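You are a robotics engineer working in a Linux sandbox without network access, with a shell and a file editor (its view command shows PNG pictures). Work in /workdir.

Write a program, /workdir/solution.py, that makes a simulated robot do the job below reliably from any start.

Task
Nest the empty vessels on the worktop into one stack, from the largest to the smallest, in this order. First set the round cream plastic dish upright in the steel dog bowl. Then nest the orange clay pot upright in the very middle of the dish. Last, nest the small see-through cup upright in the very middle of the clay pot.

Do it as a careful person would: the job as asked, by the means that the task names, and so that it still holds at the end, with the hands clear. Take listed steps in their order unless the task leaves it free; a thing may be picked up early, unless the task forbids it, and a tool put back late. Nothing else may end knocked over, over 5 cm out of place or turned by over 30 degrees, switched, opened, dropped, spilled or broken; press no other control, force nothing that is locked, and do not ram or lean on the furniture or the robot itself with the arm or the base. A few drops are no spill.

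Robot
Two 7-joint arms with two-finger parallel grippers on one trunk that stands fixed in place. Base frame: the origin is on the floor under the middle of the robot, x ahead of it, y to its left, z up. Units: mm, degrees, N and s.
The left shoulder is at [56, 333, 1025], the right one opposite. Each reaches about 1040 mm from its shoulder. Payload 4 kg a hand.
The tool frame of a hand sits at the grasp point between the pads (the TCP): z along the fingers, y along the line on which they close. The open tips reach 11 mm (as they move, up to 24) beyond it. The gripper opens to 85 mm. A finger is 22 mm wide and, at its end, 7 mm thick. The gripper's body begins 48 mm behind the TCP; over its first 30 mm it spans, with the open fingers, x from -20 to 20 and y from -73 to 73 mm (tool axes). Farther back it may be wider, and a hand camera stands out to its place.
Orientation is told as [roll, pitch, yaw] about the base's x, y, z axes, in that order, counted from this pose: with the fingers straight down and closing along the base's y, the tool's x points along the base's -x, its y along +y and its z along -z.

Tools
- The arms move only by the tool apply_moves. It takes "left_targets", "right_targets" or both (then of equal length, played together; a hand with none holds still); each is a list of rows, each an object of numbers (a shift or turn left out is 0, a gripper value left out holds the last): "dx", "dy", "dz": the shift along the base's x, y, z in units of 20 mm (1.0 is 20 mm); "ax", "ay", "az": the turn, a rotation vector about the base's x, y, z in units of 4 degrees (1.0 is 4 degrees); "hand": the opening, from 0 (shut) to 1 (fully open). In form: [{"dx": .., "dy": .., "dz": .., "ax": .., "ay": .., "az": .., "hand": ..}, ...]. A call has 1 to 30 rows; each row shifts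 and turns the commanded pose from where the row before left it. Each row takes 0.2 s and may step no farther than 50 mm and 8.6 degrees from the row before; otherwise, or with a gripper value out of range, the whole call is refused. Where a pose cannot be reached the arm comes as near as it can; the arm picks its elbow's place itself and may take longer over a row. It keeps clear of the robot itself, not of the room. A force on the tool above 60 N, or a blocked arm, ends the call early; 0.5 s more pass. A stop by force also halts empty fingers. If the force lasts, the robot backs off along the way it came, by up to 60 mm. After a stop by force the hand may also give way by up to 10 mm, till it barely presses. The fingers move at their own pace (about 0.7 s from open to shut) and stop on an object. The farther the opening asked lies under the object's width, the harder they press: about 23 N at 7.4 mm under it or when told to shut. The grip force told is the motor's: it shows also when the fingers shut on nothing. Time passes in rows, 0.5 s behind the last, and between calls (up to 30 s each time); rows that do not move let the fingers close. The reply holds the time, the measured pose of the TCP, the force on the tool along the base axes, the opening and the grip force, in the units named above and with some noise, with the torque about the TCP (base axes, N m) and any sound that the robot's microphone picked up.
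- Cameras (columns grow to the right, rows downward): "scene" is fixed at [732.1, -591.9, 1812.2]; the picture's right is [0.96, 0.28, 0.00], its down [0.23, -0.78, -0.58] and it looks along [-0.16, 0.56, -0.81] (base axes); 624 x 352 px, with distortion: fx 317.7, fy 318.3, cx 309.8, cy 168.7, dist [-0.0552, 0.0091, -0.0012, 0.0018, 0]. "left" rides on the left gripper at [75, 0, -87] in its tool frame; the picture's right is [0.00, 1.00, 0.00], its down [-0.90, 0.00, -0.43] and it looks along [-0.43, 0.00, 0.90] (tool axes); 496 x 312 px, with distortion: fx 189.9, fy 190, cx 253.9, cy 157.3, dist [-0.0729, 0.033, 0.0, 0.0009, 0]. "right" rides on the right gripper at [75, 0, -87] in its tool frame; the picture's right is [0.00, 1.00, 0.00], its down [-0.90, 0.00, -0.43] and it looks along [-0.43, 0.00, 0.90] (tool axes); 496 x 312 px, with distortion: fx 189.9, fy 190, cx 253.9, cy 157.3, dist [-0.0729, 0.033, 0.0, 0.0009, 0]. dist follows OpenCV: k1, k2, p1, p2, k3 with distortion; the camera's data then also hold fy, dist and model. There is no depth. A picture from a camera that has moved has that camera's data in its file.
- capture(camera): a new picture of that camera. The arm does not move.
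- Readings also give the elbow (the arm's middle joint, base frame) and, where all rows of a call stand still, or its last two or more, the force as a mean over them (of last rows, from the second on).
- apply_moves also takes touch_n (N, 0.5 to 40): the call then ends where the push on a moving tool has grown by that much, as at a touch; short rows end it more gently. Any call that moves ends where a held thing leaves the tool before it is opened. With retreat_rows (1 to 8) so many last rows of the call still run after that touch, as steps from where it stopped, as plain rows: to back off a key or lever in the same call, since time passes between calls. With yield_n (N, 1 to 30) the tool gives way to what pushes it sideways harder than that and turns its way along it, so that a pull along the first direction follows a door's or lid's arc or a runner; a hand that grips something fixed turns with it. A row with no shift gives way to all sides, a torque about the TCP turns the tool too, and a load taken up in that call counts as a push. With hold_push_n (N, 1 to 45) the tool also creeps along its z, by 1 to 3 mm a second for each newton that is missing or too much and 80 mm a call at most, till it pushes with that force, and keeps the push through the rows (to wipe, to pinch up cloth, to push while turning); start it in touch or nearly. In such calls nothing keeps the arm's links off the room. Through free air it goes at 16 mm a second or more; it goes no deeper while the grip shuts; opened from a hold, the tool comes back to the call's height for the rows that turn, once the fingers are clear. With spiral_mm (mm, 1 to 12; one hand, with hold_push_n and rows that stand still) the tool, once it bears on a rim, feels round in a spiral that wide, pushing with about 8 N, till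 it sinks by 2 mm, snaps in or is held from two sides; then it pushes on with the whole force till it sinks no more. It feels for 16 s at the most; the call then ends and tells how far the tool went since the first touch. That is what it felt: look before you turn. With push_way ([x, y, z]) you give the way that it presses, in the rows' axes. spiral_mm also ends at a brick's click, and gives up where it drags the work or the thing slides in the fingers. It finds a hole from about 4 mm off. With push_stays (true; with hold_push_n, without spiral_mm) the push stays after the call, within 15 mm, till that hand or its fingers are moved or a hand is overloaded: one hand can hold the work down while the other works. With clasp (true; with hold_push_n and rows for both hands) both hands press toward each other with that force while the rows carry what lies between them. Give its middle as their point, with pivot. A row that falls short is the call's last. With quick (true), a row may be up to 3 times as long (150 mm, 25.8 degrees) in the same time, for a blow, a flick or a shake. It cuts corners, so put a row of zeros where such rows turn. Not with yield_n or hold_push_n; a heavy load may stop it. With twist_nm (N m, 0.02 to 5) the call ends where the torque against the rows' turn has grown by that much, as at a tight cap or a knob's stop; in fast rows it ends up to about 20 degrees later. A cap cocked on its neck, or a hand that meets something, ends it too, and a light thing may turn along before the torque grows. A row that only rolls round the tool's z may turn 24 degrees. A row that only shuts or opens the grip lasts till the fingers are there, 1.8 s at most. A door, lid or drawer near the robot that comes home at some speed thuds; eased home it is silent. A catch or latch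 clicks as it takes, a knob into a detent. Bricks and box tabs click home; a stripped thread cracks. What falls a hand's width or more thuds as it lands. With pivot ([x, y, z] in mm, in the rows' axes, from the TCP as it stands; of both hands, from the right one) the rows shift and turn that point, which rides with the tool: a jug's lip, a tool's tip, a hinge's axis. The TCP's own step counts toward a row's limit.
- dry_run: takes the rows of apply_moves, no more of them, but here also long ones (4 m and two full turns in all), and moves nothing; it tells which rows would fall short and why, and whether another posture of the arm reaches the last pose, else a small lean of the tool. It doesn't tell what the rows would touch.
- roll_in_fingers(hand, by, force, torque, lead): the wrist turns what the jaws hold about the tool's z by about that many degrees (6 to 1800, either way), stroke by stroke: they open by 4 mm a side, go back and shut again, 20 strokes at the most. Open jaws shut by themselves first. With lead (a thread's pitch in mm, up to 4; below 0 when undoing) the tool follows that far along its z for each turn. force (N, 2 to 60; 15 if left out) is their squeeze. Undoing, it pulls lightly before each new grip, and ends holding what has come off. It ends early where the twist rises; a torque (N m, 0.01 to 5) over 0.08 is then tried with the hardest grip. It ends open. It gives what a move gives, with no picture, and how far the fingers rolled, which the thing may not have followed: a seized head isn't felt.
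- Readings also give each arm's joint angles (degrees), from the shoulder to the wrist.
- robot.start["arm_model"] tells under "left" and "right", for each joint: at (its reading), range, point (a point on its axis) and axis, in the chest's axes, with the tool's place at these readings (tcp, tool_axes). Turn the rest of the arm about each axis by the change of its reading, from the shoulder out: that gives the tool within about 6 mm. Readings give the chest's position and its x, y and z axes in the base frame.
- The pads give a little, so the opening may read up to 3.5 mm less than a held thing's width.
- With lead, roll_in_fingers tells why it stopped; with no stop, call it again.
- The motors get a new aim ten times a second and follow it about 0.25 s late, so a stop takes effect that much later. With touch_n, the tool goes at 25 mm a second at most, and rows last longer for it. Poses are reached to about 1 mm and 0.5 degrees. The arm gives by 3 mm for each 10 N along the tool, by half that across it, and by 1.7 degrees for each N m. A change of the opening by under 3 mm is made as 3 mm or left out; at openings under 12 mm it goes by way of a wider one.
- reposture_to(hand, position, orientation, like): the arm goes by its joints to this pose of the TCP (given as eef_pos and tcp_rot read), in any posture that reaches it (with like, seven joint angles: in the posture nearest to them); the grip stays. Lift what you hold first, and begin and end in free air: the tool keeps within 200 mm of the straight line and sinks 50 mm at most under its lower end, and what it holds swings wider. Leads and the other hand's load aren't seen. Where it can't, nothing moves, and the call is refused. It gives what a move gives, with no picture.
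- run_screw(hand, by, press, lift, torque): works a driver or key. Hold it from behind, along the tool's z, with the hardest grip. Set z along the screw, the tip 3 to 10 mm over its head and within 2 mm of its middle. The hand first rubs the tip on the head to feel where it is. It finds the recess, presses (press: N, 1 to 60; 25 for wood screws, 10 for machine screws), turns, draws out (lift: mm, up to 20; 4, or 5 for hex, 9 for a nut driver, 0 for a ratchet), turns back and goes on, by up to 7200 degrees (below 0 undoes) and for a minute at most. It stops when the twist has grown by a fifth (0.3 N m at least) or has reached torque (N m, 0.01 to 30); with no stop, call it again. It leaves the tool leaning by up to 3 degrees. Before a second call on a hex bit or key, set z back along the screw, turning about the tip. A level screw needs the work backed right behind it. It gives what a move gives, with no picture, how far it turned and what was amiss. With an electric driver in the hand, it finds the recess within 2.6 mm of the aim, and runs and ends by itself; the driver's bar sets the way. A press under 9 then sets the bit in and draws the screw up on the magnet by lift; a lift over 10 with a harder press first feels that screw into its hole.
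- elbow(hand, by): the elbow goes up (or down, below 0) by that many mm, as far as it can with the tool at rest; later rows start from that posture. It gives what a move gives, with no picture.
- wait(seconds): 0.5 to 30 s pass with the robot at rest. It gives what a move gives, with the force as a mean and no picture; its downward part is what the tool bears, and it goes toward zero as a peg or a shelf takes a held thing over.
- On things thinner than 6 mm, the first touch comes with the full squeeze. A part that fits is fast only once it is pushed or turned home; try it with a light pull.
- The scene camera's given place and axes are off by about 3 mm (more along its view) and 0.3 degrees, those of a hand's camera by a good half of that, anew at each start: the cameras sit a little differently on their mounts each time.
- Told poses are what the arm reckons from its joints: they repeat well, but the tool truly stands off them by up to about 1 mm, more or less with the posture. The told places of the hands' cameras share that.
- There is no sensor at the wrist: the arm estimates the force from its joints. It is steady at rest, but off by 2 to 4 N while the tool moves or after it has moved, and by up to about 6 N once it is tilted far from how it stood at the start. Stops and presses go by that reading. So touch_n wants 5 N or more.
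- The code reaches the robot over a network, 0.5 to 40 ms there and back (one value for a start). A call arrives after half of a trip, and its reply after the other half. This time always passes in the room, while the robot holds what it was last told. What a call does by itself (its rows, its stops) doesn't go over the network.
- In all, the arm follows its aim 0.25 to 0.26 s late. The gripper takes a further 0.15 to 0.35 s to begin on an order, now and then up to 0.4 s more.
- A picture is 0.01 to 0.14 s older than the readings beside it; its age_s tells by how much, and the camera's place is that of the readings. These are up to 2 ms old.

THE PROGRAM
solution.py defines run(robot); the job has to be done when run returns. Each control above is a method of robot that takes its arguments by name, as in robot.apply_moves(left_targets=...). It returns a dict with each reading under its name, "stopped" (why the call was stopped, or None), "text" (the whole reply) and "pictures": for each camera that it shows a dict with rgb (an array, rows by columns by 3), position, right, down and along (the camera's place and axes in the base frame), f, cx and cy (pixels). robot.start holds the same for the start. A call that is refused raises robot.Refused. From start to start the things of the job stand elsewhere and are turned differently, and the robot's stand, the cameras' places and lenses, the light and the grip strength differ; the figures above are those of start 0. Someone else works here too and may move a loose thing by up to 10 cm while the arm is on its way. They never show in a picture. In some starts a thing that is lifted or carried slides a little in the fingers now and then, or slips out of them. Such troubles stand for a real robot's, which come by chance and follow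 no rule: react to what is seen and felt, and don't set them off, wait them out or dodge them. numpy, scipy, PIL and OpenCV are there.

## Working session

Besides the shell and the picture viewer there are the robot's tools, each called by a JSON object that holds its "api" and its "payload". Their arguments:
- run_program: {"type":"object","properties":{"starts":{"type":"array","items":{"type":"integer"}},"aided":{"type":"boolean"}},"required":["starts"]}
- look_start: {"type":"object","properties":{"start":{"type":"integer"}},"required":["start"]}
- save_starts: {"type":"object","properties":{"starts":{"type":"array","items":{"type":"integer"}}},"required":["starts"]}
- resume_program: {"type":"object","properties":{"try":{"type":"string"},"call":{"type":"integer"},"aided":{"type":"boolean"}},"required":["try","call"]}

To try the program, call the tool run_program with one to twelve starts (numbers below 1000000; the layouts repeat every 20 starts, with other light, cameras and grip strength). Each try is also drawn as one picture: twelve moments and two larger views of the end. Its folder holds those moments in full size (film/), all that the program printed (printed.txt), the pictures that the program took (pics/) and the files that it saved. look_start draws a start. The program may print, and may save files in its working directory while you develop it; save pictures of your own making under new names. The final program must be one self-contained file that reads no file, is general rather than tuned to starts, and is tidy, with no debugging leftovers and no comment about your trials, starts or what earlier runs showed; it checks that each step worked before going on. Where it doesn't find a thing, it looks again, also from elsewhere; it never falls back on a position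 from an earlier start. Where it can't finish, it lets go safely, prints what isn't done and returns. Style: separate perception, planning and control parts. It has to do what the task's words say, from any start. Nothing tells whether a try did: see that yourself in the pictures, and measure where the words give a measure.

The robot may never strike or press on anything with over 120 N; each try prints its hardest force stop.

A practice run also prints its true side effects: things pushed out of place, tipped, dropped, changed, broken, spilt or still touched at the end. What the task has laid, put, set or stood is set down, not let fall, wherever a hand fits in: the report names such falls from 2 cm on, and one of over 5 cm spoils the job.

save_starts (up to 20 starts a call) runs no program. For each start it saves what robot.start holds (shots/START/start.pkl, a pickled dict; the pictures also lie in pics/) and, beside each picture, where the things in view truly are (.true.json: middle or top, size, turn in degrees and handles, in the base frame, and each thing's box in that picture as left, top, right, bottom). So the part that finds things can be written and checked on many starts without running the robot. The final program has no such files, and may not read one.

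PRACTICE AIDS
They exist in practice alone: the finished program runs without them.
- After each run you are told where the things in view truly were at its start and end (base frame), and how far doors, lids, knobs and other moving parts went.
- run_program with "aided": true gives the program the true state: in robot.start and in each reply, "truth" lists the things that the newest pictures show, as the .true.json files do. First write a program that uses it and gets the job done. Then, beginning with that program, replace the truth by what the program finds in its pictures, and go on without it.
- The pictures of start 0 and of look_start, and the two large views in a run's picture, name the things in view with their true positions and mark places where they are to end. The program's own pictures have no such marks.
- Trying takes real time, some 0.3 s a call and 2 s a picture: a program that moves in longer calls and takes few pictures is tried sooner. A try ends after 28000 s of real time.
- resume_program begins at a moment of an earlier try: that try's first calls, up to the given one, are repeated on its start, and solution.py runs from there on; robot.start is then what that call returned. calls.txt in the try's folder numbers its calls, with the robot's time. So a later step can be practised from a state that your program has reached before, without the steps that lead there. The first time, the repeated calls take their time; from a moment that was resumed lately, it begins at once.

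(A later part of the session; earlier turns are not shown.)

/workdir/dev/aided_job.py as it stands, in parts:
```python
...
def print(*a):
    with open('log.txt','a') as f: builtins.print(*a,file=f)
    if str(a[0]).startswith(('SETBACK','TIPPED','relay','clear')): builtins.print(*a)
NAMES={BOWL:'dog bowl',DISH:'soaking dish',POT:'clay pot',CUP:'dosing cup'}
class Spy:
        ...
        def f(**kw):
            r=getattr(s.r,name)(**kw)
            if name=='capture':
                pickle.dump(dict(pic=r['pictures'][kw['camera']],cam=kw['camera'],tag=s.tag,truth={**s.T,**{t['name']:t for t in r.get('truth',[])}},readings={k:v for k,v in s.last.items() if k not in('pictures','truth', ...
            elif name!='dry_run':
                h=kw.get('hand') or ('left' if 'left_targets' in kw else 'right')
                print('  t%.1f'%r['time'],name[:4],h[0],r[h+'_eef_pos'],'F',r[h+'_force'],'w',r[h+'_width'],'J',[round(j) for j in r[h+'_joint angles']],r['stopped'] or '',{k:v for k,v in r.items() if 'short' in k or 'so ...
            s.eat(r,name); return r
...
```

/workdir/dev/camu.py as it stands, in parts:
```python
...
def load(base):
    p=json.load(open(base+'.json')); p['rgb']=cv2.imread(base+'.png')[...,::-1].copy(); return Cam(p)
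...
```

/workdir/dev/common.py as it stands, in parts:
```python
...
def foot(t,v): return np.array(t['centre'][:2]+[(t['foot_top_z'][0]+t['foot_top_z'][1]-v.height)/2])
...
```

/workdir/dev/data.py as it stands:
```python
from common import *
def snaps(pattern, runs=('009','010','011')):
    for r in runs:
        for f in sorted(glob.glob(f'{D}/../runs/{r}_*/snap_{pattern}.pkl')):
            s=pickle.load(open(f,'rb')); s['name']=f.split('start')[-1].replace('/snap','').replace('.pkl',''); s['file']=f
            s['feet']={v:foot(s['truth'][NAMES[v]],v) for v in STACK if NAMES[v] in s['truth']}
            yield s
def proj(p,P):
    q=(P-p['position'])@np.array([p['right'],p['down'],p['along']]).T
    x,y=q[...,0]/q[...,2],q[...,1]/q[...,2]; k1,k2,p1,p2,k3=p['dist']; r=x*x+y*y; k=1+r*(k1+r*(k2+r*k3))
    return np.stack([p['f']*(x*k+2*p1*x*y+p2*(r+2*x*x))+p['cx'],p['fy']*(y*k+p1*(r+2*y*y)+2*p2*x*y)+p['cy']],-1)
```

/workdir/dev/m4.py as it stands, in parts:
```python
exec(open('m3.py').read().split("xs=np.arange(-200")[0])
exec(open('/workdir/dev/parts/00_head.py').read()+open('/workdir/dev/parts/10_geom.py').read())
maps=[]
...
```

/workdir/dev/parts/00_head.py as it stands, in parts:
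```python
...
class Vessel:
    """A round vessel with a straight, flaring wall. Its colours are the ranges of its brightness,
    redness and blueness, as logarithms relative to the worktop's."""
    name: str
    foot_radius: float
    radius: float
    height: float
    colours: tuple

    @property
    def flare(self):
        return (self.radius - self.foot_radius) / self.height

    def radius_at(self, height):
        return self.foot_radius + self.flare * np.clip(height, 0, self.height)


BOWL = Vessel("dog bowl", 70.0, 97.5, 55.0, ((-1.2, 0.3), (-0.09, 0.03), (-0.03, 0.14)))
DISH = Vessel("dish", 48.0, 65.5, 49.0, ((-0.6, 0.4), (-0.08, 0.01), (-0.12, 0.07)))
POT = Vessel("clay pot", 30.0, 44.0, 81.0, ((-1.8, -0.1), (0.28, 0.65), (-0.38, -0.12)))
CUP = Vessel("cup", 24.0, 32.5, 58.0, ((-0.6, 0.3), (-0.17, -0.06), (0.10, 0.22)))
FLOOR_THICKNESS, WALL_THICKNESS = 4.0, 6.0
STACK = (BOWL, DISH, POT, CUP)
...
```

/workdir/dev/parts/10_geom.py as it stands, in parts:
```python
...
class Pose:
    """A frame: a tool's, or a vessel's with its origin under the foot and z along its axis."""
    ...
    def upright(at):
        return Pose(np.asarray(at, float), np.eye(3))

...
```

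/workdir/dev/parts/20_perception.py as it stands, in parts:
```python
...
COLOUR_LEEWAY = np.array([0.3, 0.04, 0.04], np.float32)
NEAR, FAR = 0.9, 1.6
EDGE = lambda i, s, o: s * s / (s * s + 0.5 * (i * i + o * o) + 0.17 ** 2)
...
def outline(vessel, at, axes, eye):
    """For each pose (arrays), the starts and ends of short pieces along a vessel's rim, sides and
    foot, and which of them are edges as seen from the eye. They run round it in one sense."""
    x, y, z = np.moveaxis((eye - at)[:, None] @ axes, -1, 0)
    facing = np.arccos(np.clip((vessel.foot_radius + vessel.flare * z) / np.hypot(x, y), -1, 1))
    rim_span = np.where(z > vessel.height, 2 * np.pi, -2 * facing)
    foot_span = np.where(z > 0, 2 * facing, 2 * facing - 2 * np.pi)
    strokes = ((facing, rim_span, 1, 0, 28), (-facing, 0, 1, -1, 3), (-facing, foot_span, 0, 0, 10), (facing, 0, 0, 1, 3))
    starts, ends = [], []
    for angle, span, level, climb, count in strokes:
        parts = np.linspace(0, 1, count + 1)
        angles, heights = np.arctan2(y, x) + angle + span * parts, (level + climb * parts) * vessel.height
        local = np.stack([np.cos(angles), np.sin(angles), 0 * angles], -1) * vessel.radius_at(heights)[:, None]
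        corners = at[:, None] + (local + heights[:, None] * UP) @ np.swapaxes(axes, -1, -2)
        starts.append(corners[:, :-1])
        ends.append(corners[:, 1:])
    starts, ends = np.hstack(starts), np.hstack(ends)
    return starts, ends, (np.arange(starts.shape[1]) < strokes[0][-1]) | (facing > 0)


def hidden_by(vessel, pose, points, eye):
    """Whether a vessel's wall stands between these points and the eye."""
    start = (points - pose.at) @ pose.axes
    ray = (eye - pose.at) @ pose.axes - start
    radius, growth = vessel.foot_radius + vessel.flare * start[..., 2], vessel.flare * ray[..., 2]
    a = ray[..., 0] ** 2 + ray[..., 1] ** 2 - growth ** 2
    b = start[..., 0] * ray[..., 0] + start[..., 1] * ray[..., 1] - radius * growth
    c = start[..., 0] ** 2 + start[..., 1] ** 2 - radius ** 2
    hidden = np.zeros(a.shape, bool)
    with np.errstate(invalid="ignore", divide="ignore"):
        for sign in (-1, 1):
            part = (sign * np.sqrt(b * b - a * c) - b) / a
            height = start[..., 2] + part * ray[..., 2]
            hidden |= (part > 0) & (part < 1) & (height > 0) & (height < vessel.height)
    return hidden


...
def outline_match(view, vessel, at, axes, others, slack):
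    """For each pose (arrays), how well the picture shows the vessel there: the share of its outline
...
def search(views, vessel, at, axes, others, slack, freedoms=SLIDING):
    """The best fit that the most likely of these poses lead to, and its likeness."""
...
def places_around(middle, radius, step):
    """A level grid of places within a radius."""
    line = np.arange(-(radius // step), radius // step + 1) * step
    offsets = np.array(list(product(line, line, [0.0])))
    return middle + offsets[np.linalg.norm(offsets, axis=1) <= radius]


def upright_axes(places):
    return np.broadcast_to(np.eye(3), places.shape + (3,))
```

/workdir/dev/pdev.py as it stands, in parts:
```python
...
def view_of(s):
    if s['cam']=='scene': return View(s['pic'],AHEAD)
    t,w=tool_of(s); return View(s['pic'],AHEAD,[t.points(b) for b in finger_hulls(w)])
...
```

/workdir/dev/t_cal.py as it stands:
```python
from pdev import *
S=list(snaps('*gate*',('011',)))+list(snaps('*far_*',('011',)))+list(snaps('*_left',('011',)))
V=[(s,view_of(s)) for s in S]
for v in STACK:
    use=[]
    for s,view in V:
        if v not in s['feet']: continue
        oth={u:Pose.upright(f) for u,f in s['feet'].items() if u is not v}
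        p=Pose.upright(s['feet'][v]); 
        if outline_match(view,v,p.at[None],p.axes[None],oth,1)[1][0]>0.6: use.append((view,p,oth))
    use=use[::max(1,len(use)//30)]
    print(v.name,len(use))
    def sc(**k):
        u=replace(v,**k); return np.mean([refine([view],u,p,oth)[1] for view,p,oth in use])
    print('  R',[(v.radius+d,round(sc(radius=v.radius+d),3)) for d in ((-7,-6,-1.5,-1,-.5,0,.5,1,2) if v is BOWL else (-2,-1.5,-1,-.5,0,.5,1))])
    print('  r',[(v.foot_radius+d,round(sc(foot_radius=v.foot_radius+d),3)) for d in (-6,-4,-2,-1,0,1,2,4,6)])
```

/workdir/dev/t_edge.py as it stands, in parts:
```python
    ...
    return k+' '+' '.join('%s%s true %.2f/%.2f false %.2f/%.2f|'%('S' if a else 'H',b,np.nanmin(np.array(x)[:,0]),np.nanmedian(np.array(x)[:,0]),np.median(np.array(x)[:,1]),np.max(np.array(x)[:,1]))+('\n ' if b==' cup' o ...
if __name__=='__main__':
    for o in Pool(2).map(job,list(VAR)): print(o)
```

View /tmp/a.png

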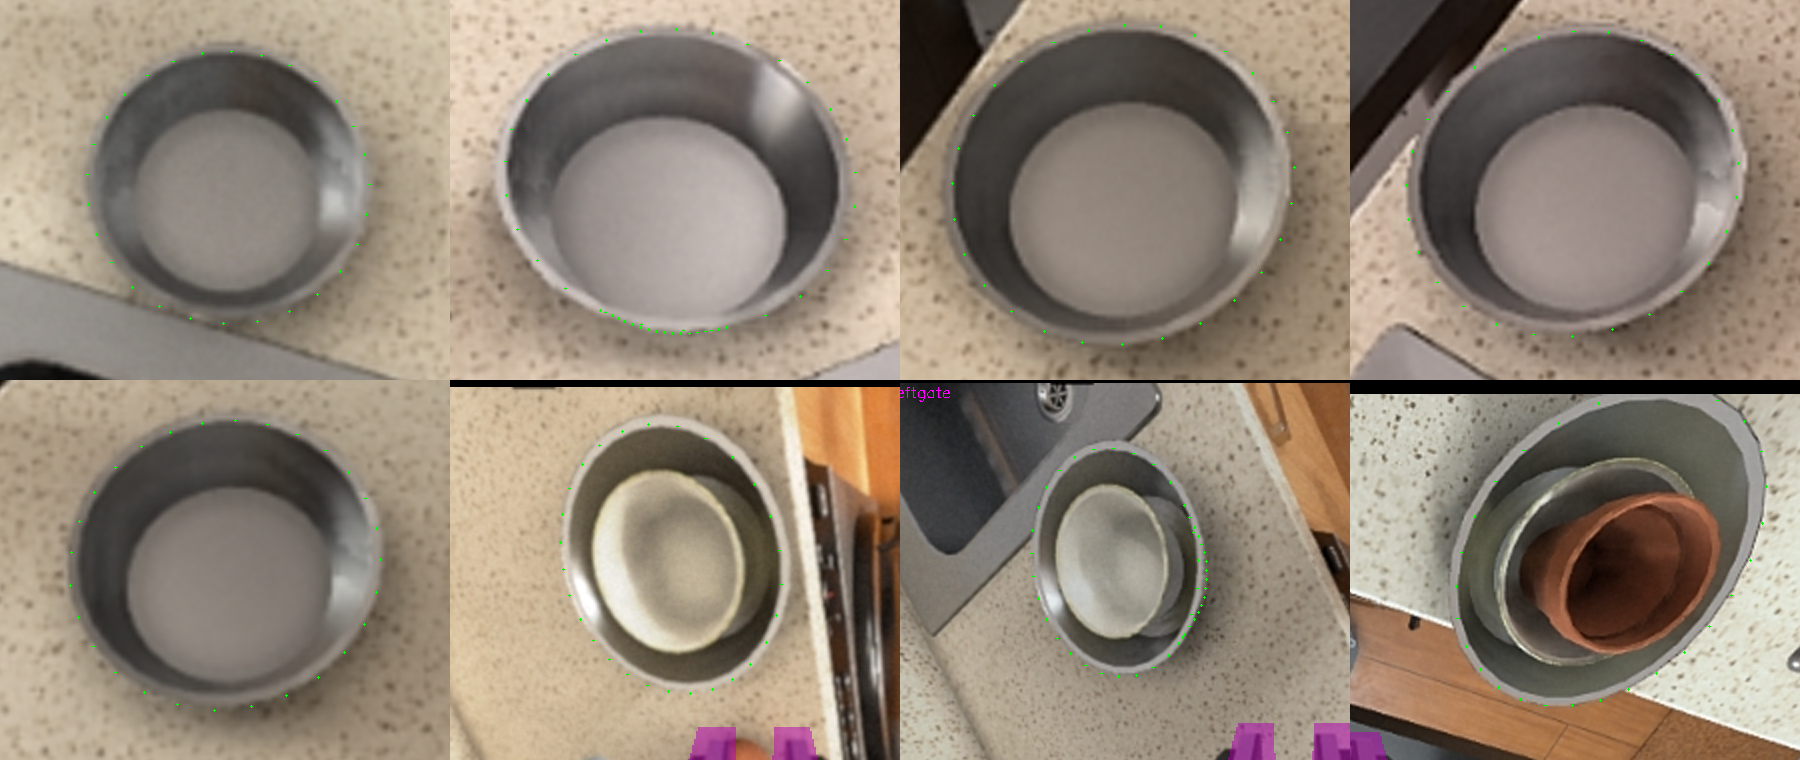

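```bash
cd /workdir/dev && python3 - <<'EOF'
p='parts/00_head.py'; s=open(p).read()
s=s.replace('''    redness and blueness, as logarithms relative to the worktop's."""''','''    redness and blueness, as logarithms relative to the worktop's. Where it has a flat lip, the
    lip's inner edge is the one that shows."""''')
s=s.replace("    colours: tuple\n","    colours: tuple\n    lip: float = 0.0\n")
s=s.replace('70.0, 97.5, 55.0, ((-1.2, 0.3), (-0.09, 0.03), (-0.03, 0.14)))','70.0, 99.0, 55.0, ((-1.4, -0.2), (-0.09, 0.04), (-0.13, 0.14)), lip=7.0)')
s=s.replace("48.0, 65.5","47.5, 66.0").replace("30.0, 44.0","29.0, 45.0").replace("24.0, 32.5","23.5, 33.0")
open(p,'w').write(s)
p='parts/20_perception.py'; s=open(p).read()
old=s[s.index("    strokes = ("):s.index("def hidden_by")]
new='''    bearing, starts, ends = np.arctan2(y, x), [], []

    def trace(angles, heights, inset=0.0):
        angles, heights = np.broadcast_arrays(bearing + angles, heights)
        radii = vessel.radius_at(heights) - inset
        local = np.stack([radii * np.cos(angles), radii * np.sin(angles), heights], -1)
        corners = at[:, None] + local @ np.swapaxes(axes, -1, -2)
        starts.append(corners[:, :-1])
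        ends.append(corners[:, 1:])

    trace(facing + rim_span * np.linspace(0, 1, RIM_PIECES + 1), vessel.height, vessel.lip)
    trace(-facing, np.linspace(vessel.height, 0, 4))
    trace(-facing + foot_span * np.linspace(0, 1, 11), 0.0)
    trace(facing, np.linspace(0, vessel.height, 4))
    starts, ends = np.hstack(starts), np.hstack(ends)
    return starts, ends, (np.arange(starts.shape[1]) < RIM_PIECES) | ((facing > 0) & (vessel.lip == 0))


'''
s=s.replace(old,new).replace("NEAR, FAR =","RIM_PIECES = 28\nNEAR, FAR =")
open(p,'w').write(s)
EOF
sed -i 's/((-7,-6,-1.5,-1,-.5,0,.5,1,2) if v is BOWL else (-2,-1.5,-1,-.5,0,.5,1))/(-1,-.5,0,.5,1,1.5)/; /  r.,/d' t_cal.py; python3 t_cal.py | sed 's/np.float64//g'
cat > t_local.py <<'EOF'
from pdev import *
import sys
from multiprocessing import Pool
rng=np.random.default_rng(0)
def job(f):
    s=pickle.load(open(f,'rb')); s['name']=f.split('start')[-1].replace('/snap','').replace('.pkl',''); s['feet']={v:foot(s['truth'][NAMES[v]],v) for v in STACK if NAMES[v] in s['truth']}
    view=view_of(s); out=[]; tag=s['name'].split('_',3)[3]
    for v in s['feet']:
        t=s['truth'][NAMES[v]]
        if t['tilt']>0 or min(abs(s['feet'][v][2]-z) for z in (910,914,918,922))>1: continue
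        oth={u:Pose.upright(f) for u,f in s['feet'].items() if u is not v}; p=Pose.upright(s['feet'][v])
        sight=outline_match(view,v,p.at[None],p.axes[None],oth,1)[1][0]
        if sight<0.25: continue
        g=places_around(p.at+[2,1,0],20,4); q,sc=search([view],v,g,upright_axes(g),oth,2.5)
        out.append((s['name'],tag,v.name,p.at[2]>912,sight,sc,*(q.at-p.at)[:2]))
    return out
if __name__=='__main__':
    F=[f for f in sorted(glob.glob('../runs/01[01]_*/snap_*.pkl')) if 'scene' not in f and any(k in f for k in sys.argv[1:])]
    R=sum(Pool(2).map(job,F),[]); pickle.dump(R,open('/tmp/R.pkl','wb'))
    G={}
    for r in R: G.setdefault((r[2],r[3],r[1]),[]).append(r)
    for k in sorted(G):
        a=np.array([r[4:] for r in G[k]]); e=np.hypot(a[:,2],a[:,3])
        if len(a)>5: print('%-9s %d %-10s n%3d sight %.2f/%.2f score %.2f/%.2f err %.1f/%.1f/%.1f'%(*k,len(a),a[:,0].min(),np.median(a[:,0]),a[:,1].min(),np.median(a[:,1]),np.median(e),np.percentile(e,90),e.max()),G[k][e.argmax()][0],'|',G[k][a[:,1].argmin()][0])
EOF
time python3 t_local.py _gate_ _far_ _near_ _in_ _hover_ _low_ left.pkl
```

```text
dog bowl 35
  R [(98.0, (0.677)), (98.5, (0.698)), (99.0, (0.681)), (99.5, (0.632)), (100.0, (0.571)), (100.5, (0.515))]
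dish 35
  R [(65.0, (0.559)), (65.5, (0.58)), (66.0, (0.587)), (66.5, (0.579)), (67.0, (0.558)), (67.5, (0.519))]
clay pot 44
  R [(44.0, (0.611)), (44.5, (0.619)), (45.0, (0.634)), (45.5, (0.638)), (46.0, (0.623)), (46.5, (0.587))]
cup 32
  R [(32.0, (0.479)), (32.5, (0.508)), (33.0, (0.528)), (33.5, (0.532)), (34.0, (0.51)), (34.5, (0.467))]
clay pot  0 far_ish    n  7 sight 0.30/0.39 score 0.46/0.60 err 2.5/4.0/4.4 30_011_right_far_ish | 4_011_left_far_ish
clay pot  0 far_pot    n 24 sight 0.86/0.88 score 0.63/0.69 err 2.5/4.1/5.1 39_029_right_far_pot | 30_029_right_far_pot
clay pot  0 gate_ish   n 22 sight 0.27/0.84 score 0.47/0.62 err 2.4/4.7/7.3 36_002_right_gate_ish | 36_002_right_gate_ish
clay pot  0 gate_pot   n 25 sight 0.44/0.80 score 0.50/0.64 err 2.5/6.1/8.8 7_002_left_gate_pot | 35_028_right_gate_pot
clay pot  0 in_pot     n 19 sight 0.70/0.78 score 0.41/0.49 err 3.1/5.9/8.5 35_032_right_in_pot | 34_032_left_in_pot
clay pot  0 left       n 14 sight 0.33/0.64 score 0.46/0.64 err 2.5/5.8/9.3 5_024_right_left | 29_007_right_left
clay pot  0 near_pot   n 24 sight 0.72/0.81 score 0.50/0.57 err 2.8/10.0/14.6 2_030_right_near_pot | 30_030_right_near_pot
clay pot  1 gate_cup   n 14 sight 0.32/0.95 score 0.51/0.56 err 3.3/6.8/7.3 30_053_right_gate_cup | 31_046_left_gate_cup
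clay pot  1 hover_cup  n 17 sight 0.44/0.52 score 0.62/0.68 err 2.7/4.6/5.4 8_077_left_hover_cup | 1_054_right_hover_cup
clay pot  1 left       n 35 sight 0.42/0.79 score 0.60/0.68 err 2.8/4.3/5.6 1_042_right_left | 2_049_right_left
clay pot  1 low_cup    n 17 sight 0.55/0.60 score 0.41/0.59 err 2.2/4.7/5.2 1_057_right_low_cup | 30_064_right_low_cup
cup       0 far_cup    n 21 sight 0.72/0.79 score 0.52/0.61 err 2.4/3.7/4.1 8_054_left_far_cup | 4_047_right_far_cup
cup       0 far_ish    n 16 sight 0.27/0.73 score 0.31/0.45 err 2.0/3.6/4.0 30_011_right_far_ish | 7_027_right_far_ish
cup       0 far_pot    n 16 sight 0.59/1.00 score 0.41/0.48 err 2.6/3.8/5.5 35_029_right_far_pot | 33_036_right_far_pot
cup       0 gate_cup   n 16 sight 0.26/0.66 score 0.28/0.40 err 2.7/4.0/5.0 8_002_right_gate_cup | 33_053_right_gate_cup
cup       0 gate_ish   n 18 sight 0.43/0.99 score 0.40/0.49 err 2.5/3.9/4.4 2_010_left_gate_ish | 4_010_left_gate_ish
cup       0 gate_pot   n 13 sight 0.31/1.00 score 0.32/0.47 err 2.0/4.5/4.8 35_028_right_gate_pot | 7_051_right_gate_pot
cup       0 hover_ish  n  7 sight 0.63/0.79 score 0.47/0.47 err 4.1/9.7/9.9 5_018_right_hover_ish | 1_018_left_hover_ish
cup       0 hover_pot  n  6 sight 0.26/0.77 score 0.29/0.42 err 3.2/5.6/6.1 31_036_left_hover_pot | 6_036_right_hover_pot
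cup       0 in_cup     n 19 sight 0.51/0.58 score 0.37/0.55 err 2.3/3.0/3.6 8_073_left_in_cup | 37_039_left_in_cup
cup       0 in_ish     n  7 sight 0.27/0.47 score 0.29/0.37 err 2.5/4.2/5.9 8_021_left_in_ish | 31_014_left_in_ish
cup       0 in_pot     n  8 sight 0.48/0.70 score 0.33/0.41 err 2.1/4.7/7.5 35_032_right_in_pot | 7_006_left_in_pot
cup       0 left       n 36 sight 0.41/1.00 score 0.28/0.48 err 3.0/4.9/10.3 39_007_left_left | 39_007_left_left
cup       0 low_ish    n  8 sight 0.28/0.91 score 0.39/0.50 err 5.6/11.5/13.5 5_021_right_low_ish | 6_021_left_low_ish
cup       0 near_cup   n 21 sight 0.35/0.72 score 0.45/0.59 err 2.2/3.5/6.2 8_004_right_near_cup | 37_037_left_near_cup
cup       0 near_ish   n 12 sight 0.27/0.66 score 0.26/0.42 err 2.2/3.7/4.2 2_012_left_near_ish | 5_012_right_near_ish
cup       0 near_pot   n 15 sight 0.45/0.69 score 0.34/0.45 err 1.9/4.3/6.5 35_030_right_near_pot | 2_037_right_near_pot
cup       1 left       n 18 sight 0.72/0.76 score 0.59/0.71 err 2.5/4.0/5.3 1_060_right_left | 31_060_left_left
dish      0 far_ish    n 38 sight 0.84/0.89 score 0.35/0.51 err 2.7/5.5/7.2 39_003_left_far_ish | 6_011_left_far_ish
dish      0 gate_ish   n 38 sight 0.73/1.00 score 0.40/0.50 err 2.6/6.0/6.6 2_002_left_gate_ish | 39_002_left_gate_ish
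dish      0 in_ish     n 19 sight 0.70/0.82 score 0.32/0.41 err 2.6/4.3/11.6 6_014_left_in_ish | 6_014_left_in_ish
dish      0 left       n 20 sight 0.74/0.89 score 0.29/0.45 err 3.1/5.7/8.4 39_007_left_left | 30_007_right_left
dish      0 near_ish   n 38 sight 0.73/0.85 score 0.31/0.48 err 2.5/6.0/9.5 39_004_left_near_ish | 6_012_left_near_ish
dish      1 far_cup    n  8 sight 0.26/0.37 score 0.41/0.57 err 2.2/7.1/11.3 30_054_right_far_cup | 33_054_right_far_cup
dish      1 far_pot    n 10 sight 0.25/0.55 score 0.45/0.65 err 2.8/4.5/8.1 30_029_right_far_pot | 29_029_right_far_pot
dish      1 gate_cup   n 16 sight 0.35/0.74 score 0.50/0.63 err 3.1/6.9/7.9 30_053_right_gate_cup | 31_046_left_gate_cup
dish      1 gate_pot   n 18 sight 0.27/0.73 score 0.54/0.70 err 2.1/3.3/7.6 30_028_right_gate_pot | 8_035_right_gate_pot
dish      1 hover_cup  n 17 sight 0.58/0.63 score 0.65/0.79 err 2.3/4.2/4.5 1_054_right_hover_cup | 32_054_right_hover_cup
dish      1 hover_pot  n 17 sight 0.42/0.54 score 0.68/0.78 err 2.2/3.5/4.5 39_036_right_hover_pot | 30_043_right_hover_pot
dish      1 left       n 56 sight 0.37/0.80 score 0.55/0.70 err 2.1/4.0/6.4 30_032_right_left | 31_042_left_left
dish      1 low_cup    n 17 sight 0.55/0.60 score 0.56/0.74 err 1.8/3.9/4.3 1_057_right_low_cup | 30_064_right_low_cup
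dish      1 low_pot    n 17 sight 0.46/0.55 score 0.60/0.75 err 2.2/3.4/4.6 39_039_right_low_pot | 30_046_right_low_pot
dog bowl  0 far_pot    n  9 sight 0.27/0.43 score 0.40/0.64 err 6.1/7.6/9.6 30_029_right_far_pot | 7_003_left_far_pot
dog bowl  0 gate_cup   n 19 sight 0.25/0.73 score 0.48/0.72 err 4.4/8.4/8.9 8_069_left_gate_cup | 32_046_right_gate_cup
dog bowl  0 gate_pot   n 17 sight 0.26/0.69 score 0.49/0.67 err 3.7/6.2/7.6 30_028_right_gate_pot | 4_028_right_gate_pot
dog bowl  0 hover_cup  n 17 sight 0.66/0.70 score 0.46/0.74 err 2.1/4.0/4.5 39_061_right_hover_cup | 30_061_right_hover_cup
dog bowl  0 hover_ish  n 19 sight 0.39/0.54 score 0.52/0.70 err 2.1/4.1/5.2 34_018_left_hover_ish | 6_018_left_hover_ish
dog bowl  0 hover_pot  n 17 sight 0.56/0.62 score 0.46/0.68 err 2.6/3.9/4.9 39_036_right_hover_pot | 30_043_right_hover_pot
dog bowl  0 left       n 57 sight 0.41/0.79 score 0.41/0.63 err 2.5/4.8/9.3 6_024_left_left | 30_049_right_left
dog bowl  0 low_cup    n 17 sight 0.60/0.61 score 0.37/0.62 err 2.5/3.5/4.2 1_057_right_low_cup | 30_064_right_low_cup
dog bowl  0 low_ish    n 19 sight 0.60/0.62 score 0.42/0.60 err 2.5/5.1/6.0 34_021_left_low_ish | 8_028_left_low_ish
dog bowl  0 low_pot    n 17 sight 0.64/0.67 score 0.42/0.60 err 2.5/4.2/4.7 39_039_right_low_pot | 30_046_right_low_pot
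real	0m24.198s
user	0m45.863s
sys	0m1.666s
```

```bash
cd /workdir && ls dev dev/parts && cat dev/build.sh && cat dev/parts/00_head.py dev/parts/10_geom.py
```

```text
dev:
aided_job.py
base.py
build.sh
camu.py
colours.py
common.py
cordS.npy
data.py
e1.py
e2.py
e3.py
e4.py
e5.py
k0.py
m1.py
m2.py
m3.py
m4.py
mont.py
parts
pdev.py
polar.py
slides.py
snaps.py
t_cal.py
t_edge.py
t_local.py
t_scene.py
tplan.py

dev/parts:
00_head.py
10_geom.py
20_perception.py
30_plan.py
40_control.py
#!/bin/bash
cd /workdir
if [ "$1" = aided ]; then cat dev/parts/00* dev/parts/10* dev/parts/30* dev/parts/40* dev/aided_job.py > solution.py
elif [ "$1" = spy ]; then cat dev/parts/*.py dev/spy_tail.py > solution.py
else cat dev/parts/*.py > solution.py; fi
"""Nest the dish, the clay pot and the see-through cup in the dog bowl.

Parts: known shapes, geometry, perception, planning, control and the job itself.
Units are mm and degrees; places are in the robot's base frame.
"""
from copy import copy
from dataclasses import dataclass, replace
from itertools import product

import cv2
import numpy as np
from scipy import ndimage
from scipy.optimize import least_squares
from scipy.spatial import cKDTree
from scipy.spatial.transform import Rotation

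# ----------------------------------------------------------------------------------------------
# Known shapes
# ----------------------------------------------------------------------------------------------

WORKTOP_Z = 910.0
UP = np.array([0.0, 0.0, 1.0])


@dataclass(frozen=True)
class Vessel:
    """A round vessel with a straight, flaring wall. Its colours are the ranges of its brightness,
    redness and blueness, as logarithms relative to the worktop's. Where it has a flat lip, the
    lip's inner edge is the one that shows."""
    name: str
    foot_radius: float
    radius: float
    height: float
    colours: tuple
    lip: float = 0.0

    @property
    def flare(self):
        return (self.radius - self.foot_radius) / self.height

    def radius_at(self, height):
        return self.foot_radius + self.flare * np.clip(height, 0, self.height)


BOWL = Vessel("dog bowl", 70.0, 99.0, 55.0, ((-1.4, -0.2), (-0.09, 0.04), (-0.13, 0.14)), lip=7.0)
DISH = Vessel("dish", 47.5, 66.0, 49.0, ((-0.6, 0.4), (-0.08, 0.01), (-0.12, 0.07)))
POT = Vessel("clay pot", 29.0, 45.0, 81.0, ((-1.8, -0.1), (0.28, 0.65), (-0.38, -0.12)))
CUP = Vessel("cup", 23.5, 33.0, 58.0, ((-0.6, 0.3), (-0.17, -0.06), (0.10, 0.22)))
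FLOOR_THICKNESS, WALL_THICKNESS = 4.0, 6.0
STACK = (BOWL, DISH, POT, CUP)

# The cluttered corner of the room, measured from the point of the worktop under the arch of the
# iron's cord. Where that point lies for the robot is found in the pictures.
CORD = (
    ((-97, -6, 10), (-102, -31, 10), (-135, -37, 5), (-168, -23, 6), (-189, 5, 8), (-183, 55, 8),
     (-156, 95, 8), (-118, 88, 14), (-93, 52, 42), (-73, 30, 62), (-51, -2, 88), (-28, -25, 110),
     (-17, -31, 132), (-5, -12, 155), (-2, 24, 151), (-17, 57, 132), (-54, 68, 79), (-69, 90, 58)),
    ((-26, 48, 87), (-8, 39, 114), (2, 32, 146), (9, 60, 182), (2, 96, 170)),
    ((35, 30, 120), (48, -10, 150), (58, -33, 154), (56, -62, 147), (43, -62, 132), (31, -12, 138)),
)
CORD_RADIUS = 5.0
CLUTTER = (((-121, 26), 32, 32), ((123, 37), 46, 280), ((67, 135), 70, 300))  # middle, radius, height
FRONT_EDGE_X, BACK_WALL_X, SINK_Y, SIDE_WALL_Y = -397.0, 180.0, -643.0, 255.0

# The arm and the hand.
SHOULDER = {"left": np.array([60.0, 330.0, 1025.0]), "right": np.array([60.0, -330.0, 1025.0])}
UPPER_ARM, FOREARM, WRIST_TO_TCP = 420.8, 314.4, 309.5
FINGERS_DOWN = np.diag([-1.0, 1.0, -1.0])
FULL_OPENING = 85.0
CAMERA_IN_TOOL = np.array([75.0, 0.0, -87.0])


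def tip_reach(opening):
    """How far the finger tips stand beyond the TCP; they swing on links 57 mm long."""
    return np.sqrt(57.15 ** 2 - (opening / 2 - 5) ** 2) - 32.85


def finger_hulls(opening):
    """The corners, in the tool frame, of convex bodies that cover the finger tips and their links."""
    y, tip = opening / 2, tip_reach(opening)
    finger = list(product((-12, 12), (y - 2, y + 10), (tip + 2, tip - 40)))
    outline = ((y - 2, tip - 39), (y + 25, tip - 39), (y / 2 + 58, -66), (0, -66))
    links = [(x, *corner) for x in (-15, 15) for corner in outline]
    return [np.array(body) * [1, side, 1] for body in (finger, links) for side in (1, -1)]


def hand_balls(opening):
    """The hand and wrist as balls (x, y, z, radius) in the tool frame."""
    y, tip = opening / 2, tip_reach(opening)
    finger = [(x, y + 3, tip - z, 6) for x in (-6, 6) for z in (5, 14)]
    finger += [(x, y + 7, tip - 27, 10) for x in (-4, 4)]
    finger += [(0, y + 14, tip - 44, 16), (0, y / 2 + 34, -42, 16), (0, y / 6 + 48, -64, 16)]
    finger += [(x, y / 2 + 12, -50, 14) for x in (-8, 8)]
    balls = finger + [(x, -y, z, r) for x, y, z, r in finger]
    balls += [(0, y, -85, 34) for y in (-14, 14)]
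    balls += [(0, 0, -z, 46) for z in (125, 170, 215, 260, 310)]
    balls += [(78, y, -94, 21) for y in (-8, 8)] + [(52, 0, -114, 18)]
    balls += [(-42, y, z, 17) for y, z in product((-12, 12), (-92, -116))]
    balls += [(64, y, -150, 26) for y in (-24, 24)]
    return np.array(balls, float)


# ----------------------------------------------------------------------------------------------
# Geometry
# ----------------------------------------------------------------------------------------------

def unit(vector):
    vector = np.asarray(vector, float)
    return vector / np.maximum(np.linalg.norm(vector, axis=-1, keepdims=True), 1e-9)


def heading(azimuth):
    """The level unit vector at this azimuth."""
    angle = np.radians(azimuth)
    return np.stack([np.cos(angle), np.sin(angle), np.zeros_like(angle)], axis=-1)


def azimuth_of(vector):
    return np.degrees(np.arctan2(vector[1], vector[0]))


def rotation(vector):
    """The matrix of a rotation vector in degrees."""
    return Rotation.from_rotvec(vector, degrees=True).as_matrix()


def turn_between(first, second):
    """The rotation vector that takes one orientation to the other."""
    return Rotation.from_matrix(second @ first.T).as_rotvec(degrees=True)


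def apart(first, second):
    """The distance between two places, seen from above."""
    return float(np.linalg.norm(np.asarray(first)[:2] - np.asarray(second)[:2]))


def on_worktop(place):
    return np.array([place[0], place[1], WORKTOP_Z])


@dataclass(frozen=True)
class Pose:
    """A frame: a tool's, or a vessel's with its origin under the foot and z along its axis."""
    at: np.ndarray
    axes: np.ndarray

    @staticmethod
    def upright(at):
        return Pose(np.asarray(at, float), np.eye(3))

    @property
    def axis(self):
        return self.axes[:, 2]

    @property
    def tilt(self):
        return float(np.degrees(np.arccos(np.clip(self.axis[2], -1, 1))))

    def __matmul__(self, other):
        return Pose(self.at + self.axes @ other.at, self.axes @ other.axes)

    def inverse(self):
        return Pose(-self.axes.T @ self.at, self.axes.T)

    def points(self, local):
        return self.at + local @ self.axes.T

    def shifted(self, by):
        return Pose(self.at + by, self.axes)

    def backed(self, distance):
        """The same pose, drawn back along its own z."""
        return self.shifted(-distance * self.axis)

    def turned(self, vector):
        return Pose(self.at, rotation(vector) @ self.axes)

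    def levelled(self):
        """The same pose after the least turn that sets its z upright."""
        return self.turned(unit(np.cross(self.axis, UP)) * self.tilt)


def leaning(azimuth, lean, roll=180.0):
    """Tool axes whose fingers point down and by `lean` toward `azimuth`. With a roll of 180 the
    camera rides on the side that they point to."""
    return Rotation.from_euler("ZYZ", [azimuth, -lean, roll], degrees=True).as_matrix() @ FINGERS_DOWN


def between(poses, step, turn):
    """The way through these poses, cut into steps of at most `step` mm and `turn` degrees."""
    way = [poses[0]]
    for start, end in zip(poses, poses[1:]):
        shift, vector = end.at - start.at, turn_between(start.axes, end.axes)
        count = int(max(1, np.ceil(np.linalg.norm(shift) / step), np.ceil(np.linalg.norm(vector) / turn)))
        parts = np.arange(1, count + 1) / count
        way += [Pose(start.at + part * shift, axes @ start.axes)
                for part, axes in zip(parts, rotation(parts[:, None] * vector))]
    return way


def circle(radius, height, count):
    return heading(np.arange(count) * 360 / count) * radius + UP * height


def cord_points(step=6.0):
    strands = [[Pose.upright(point) for point in strand] for strand in CORD]
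    return np.array([pose.at for strand in strands for pose in between(strand, step, 1)])
```

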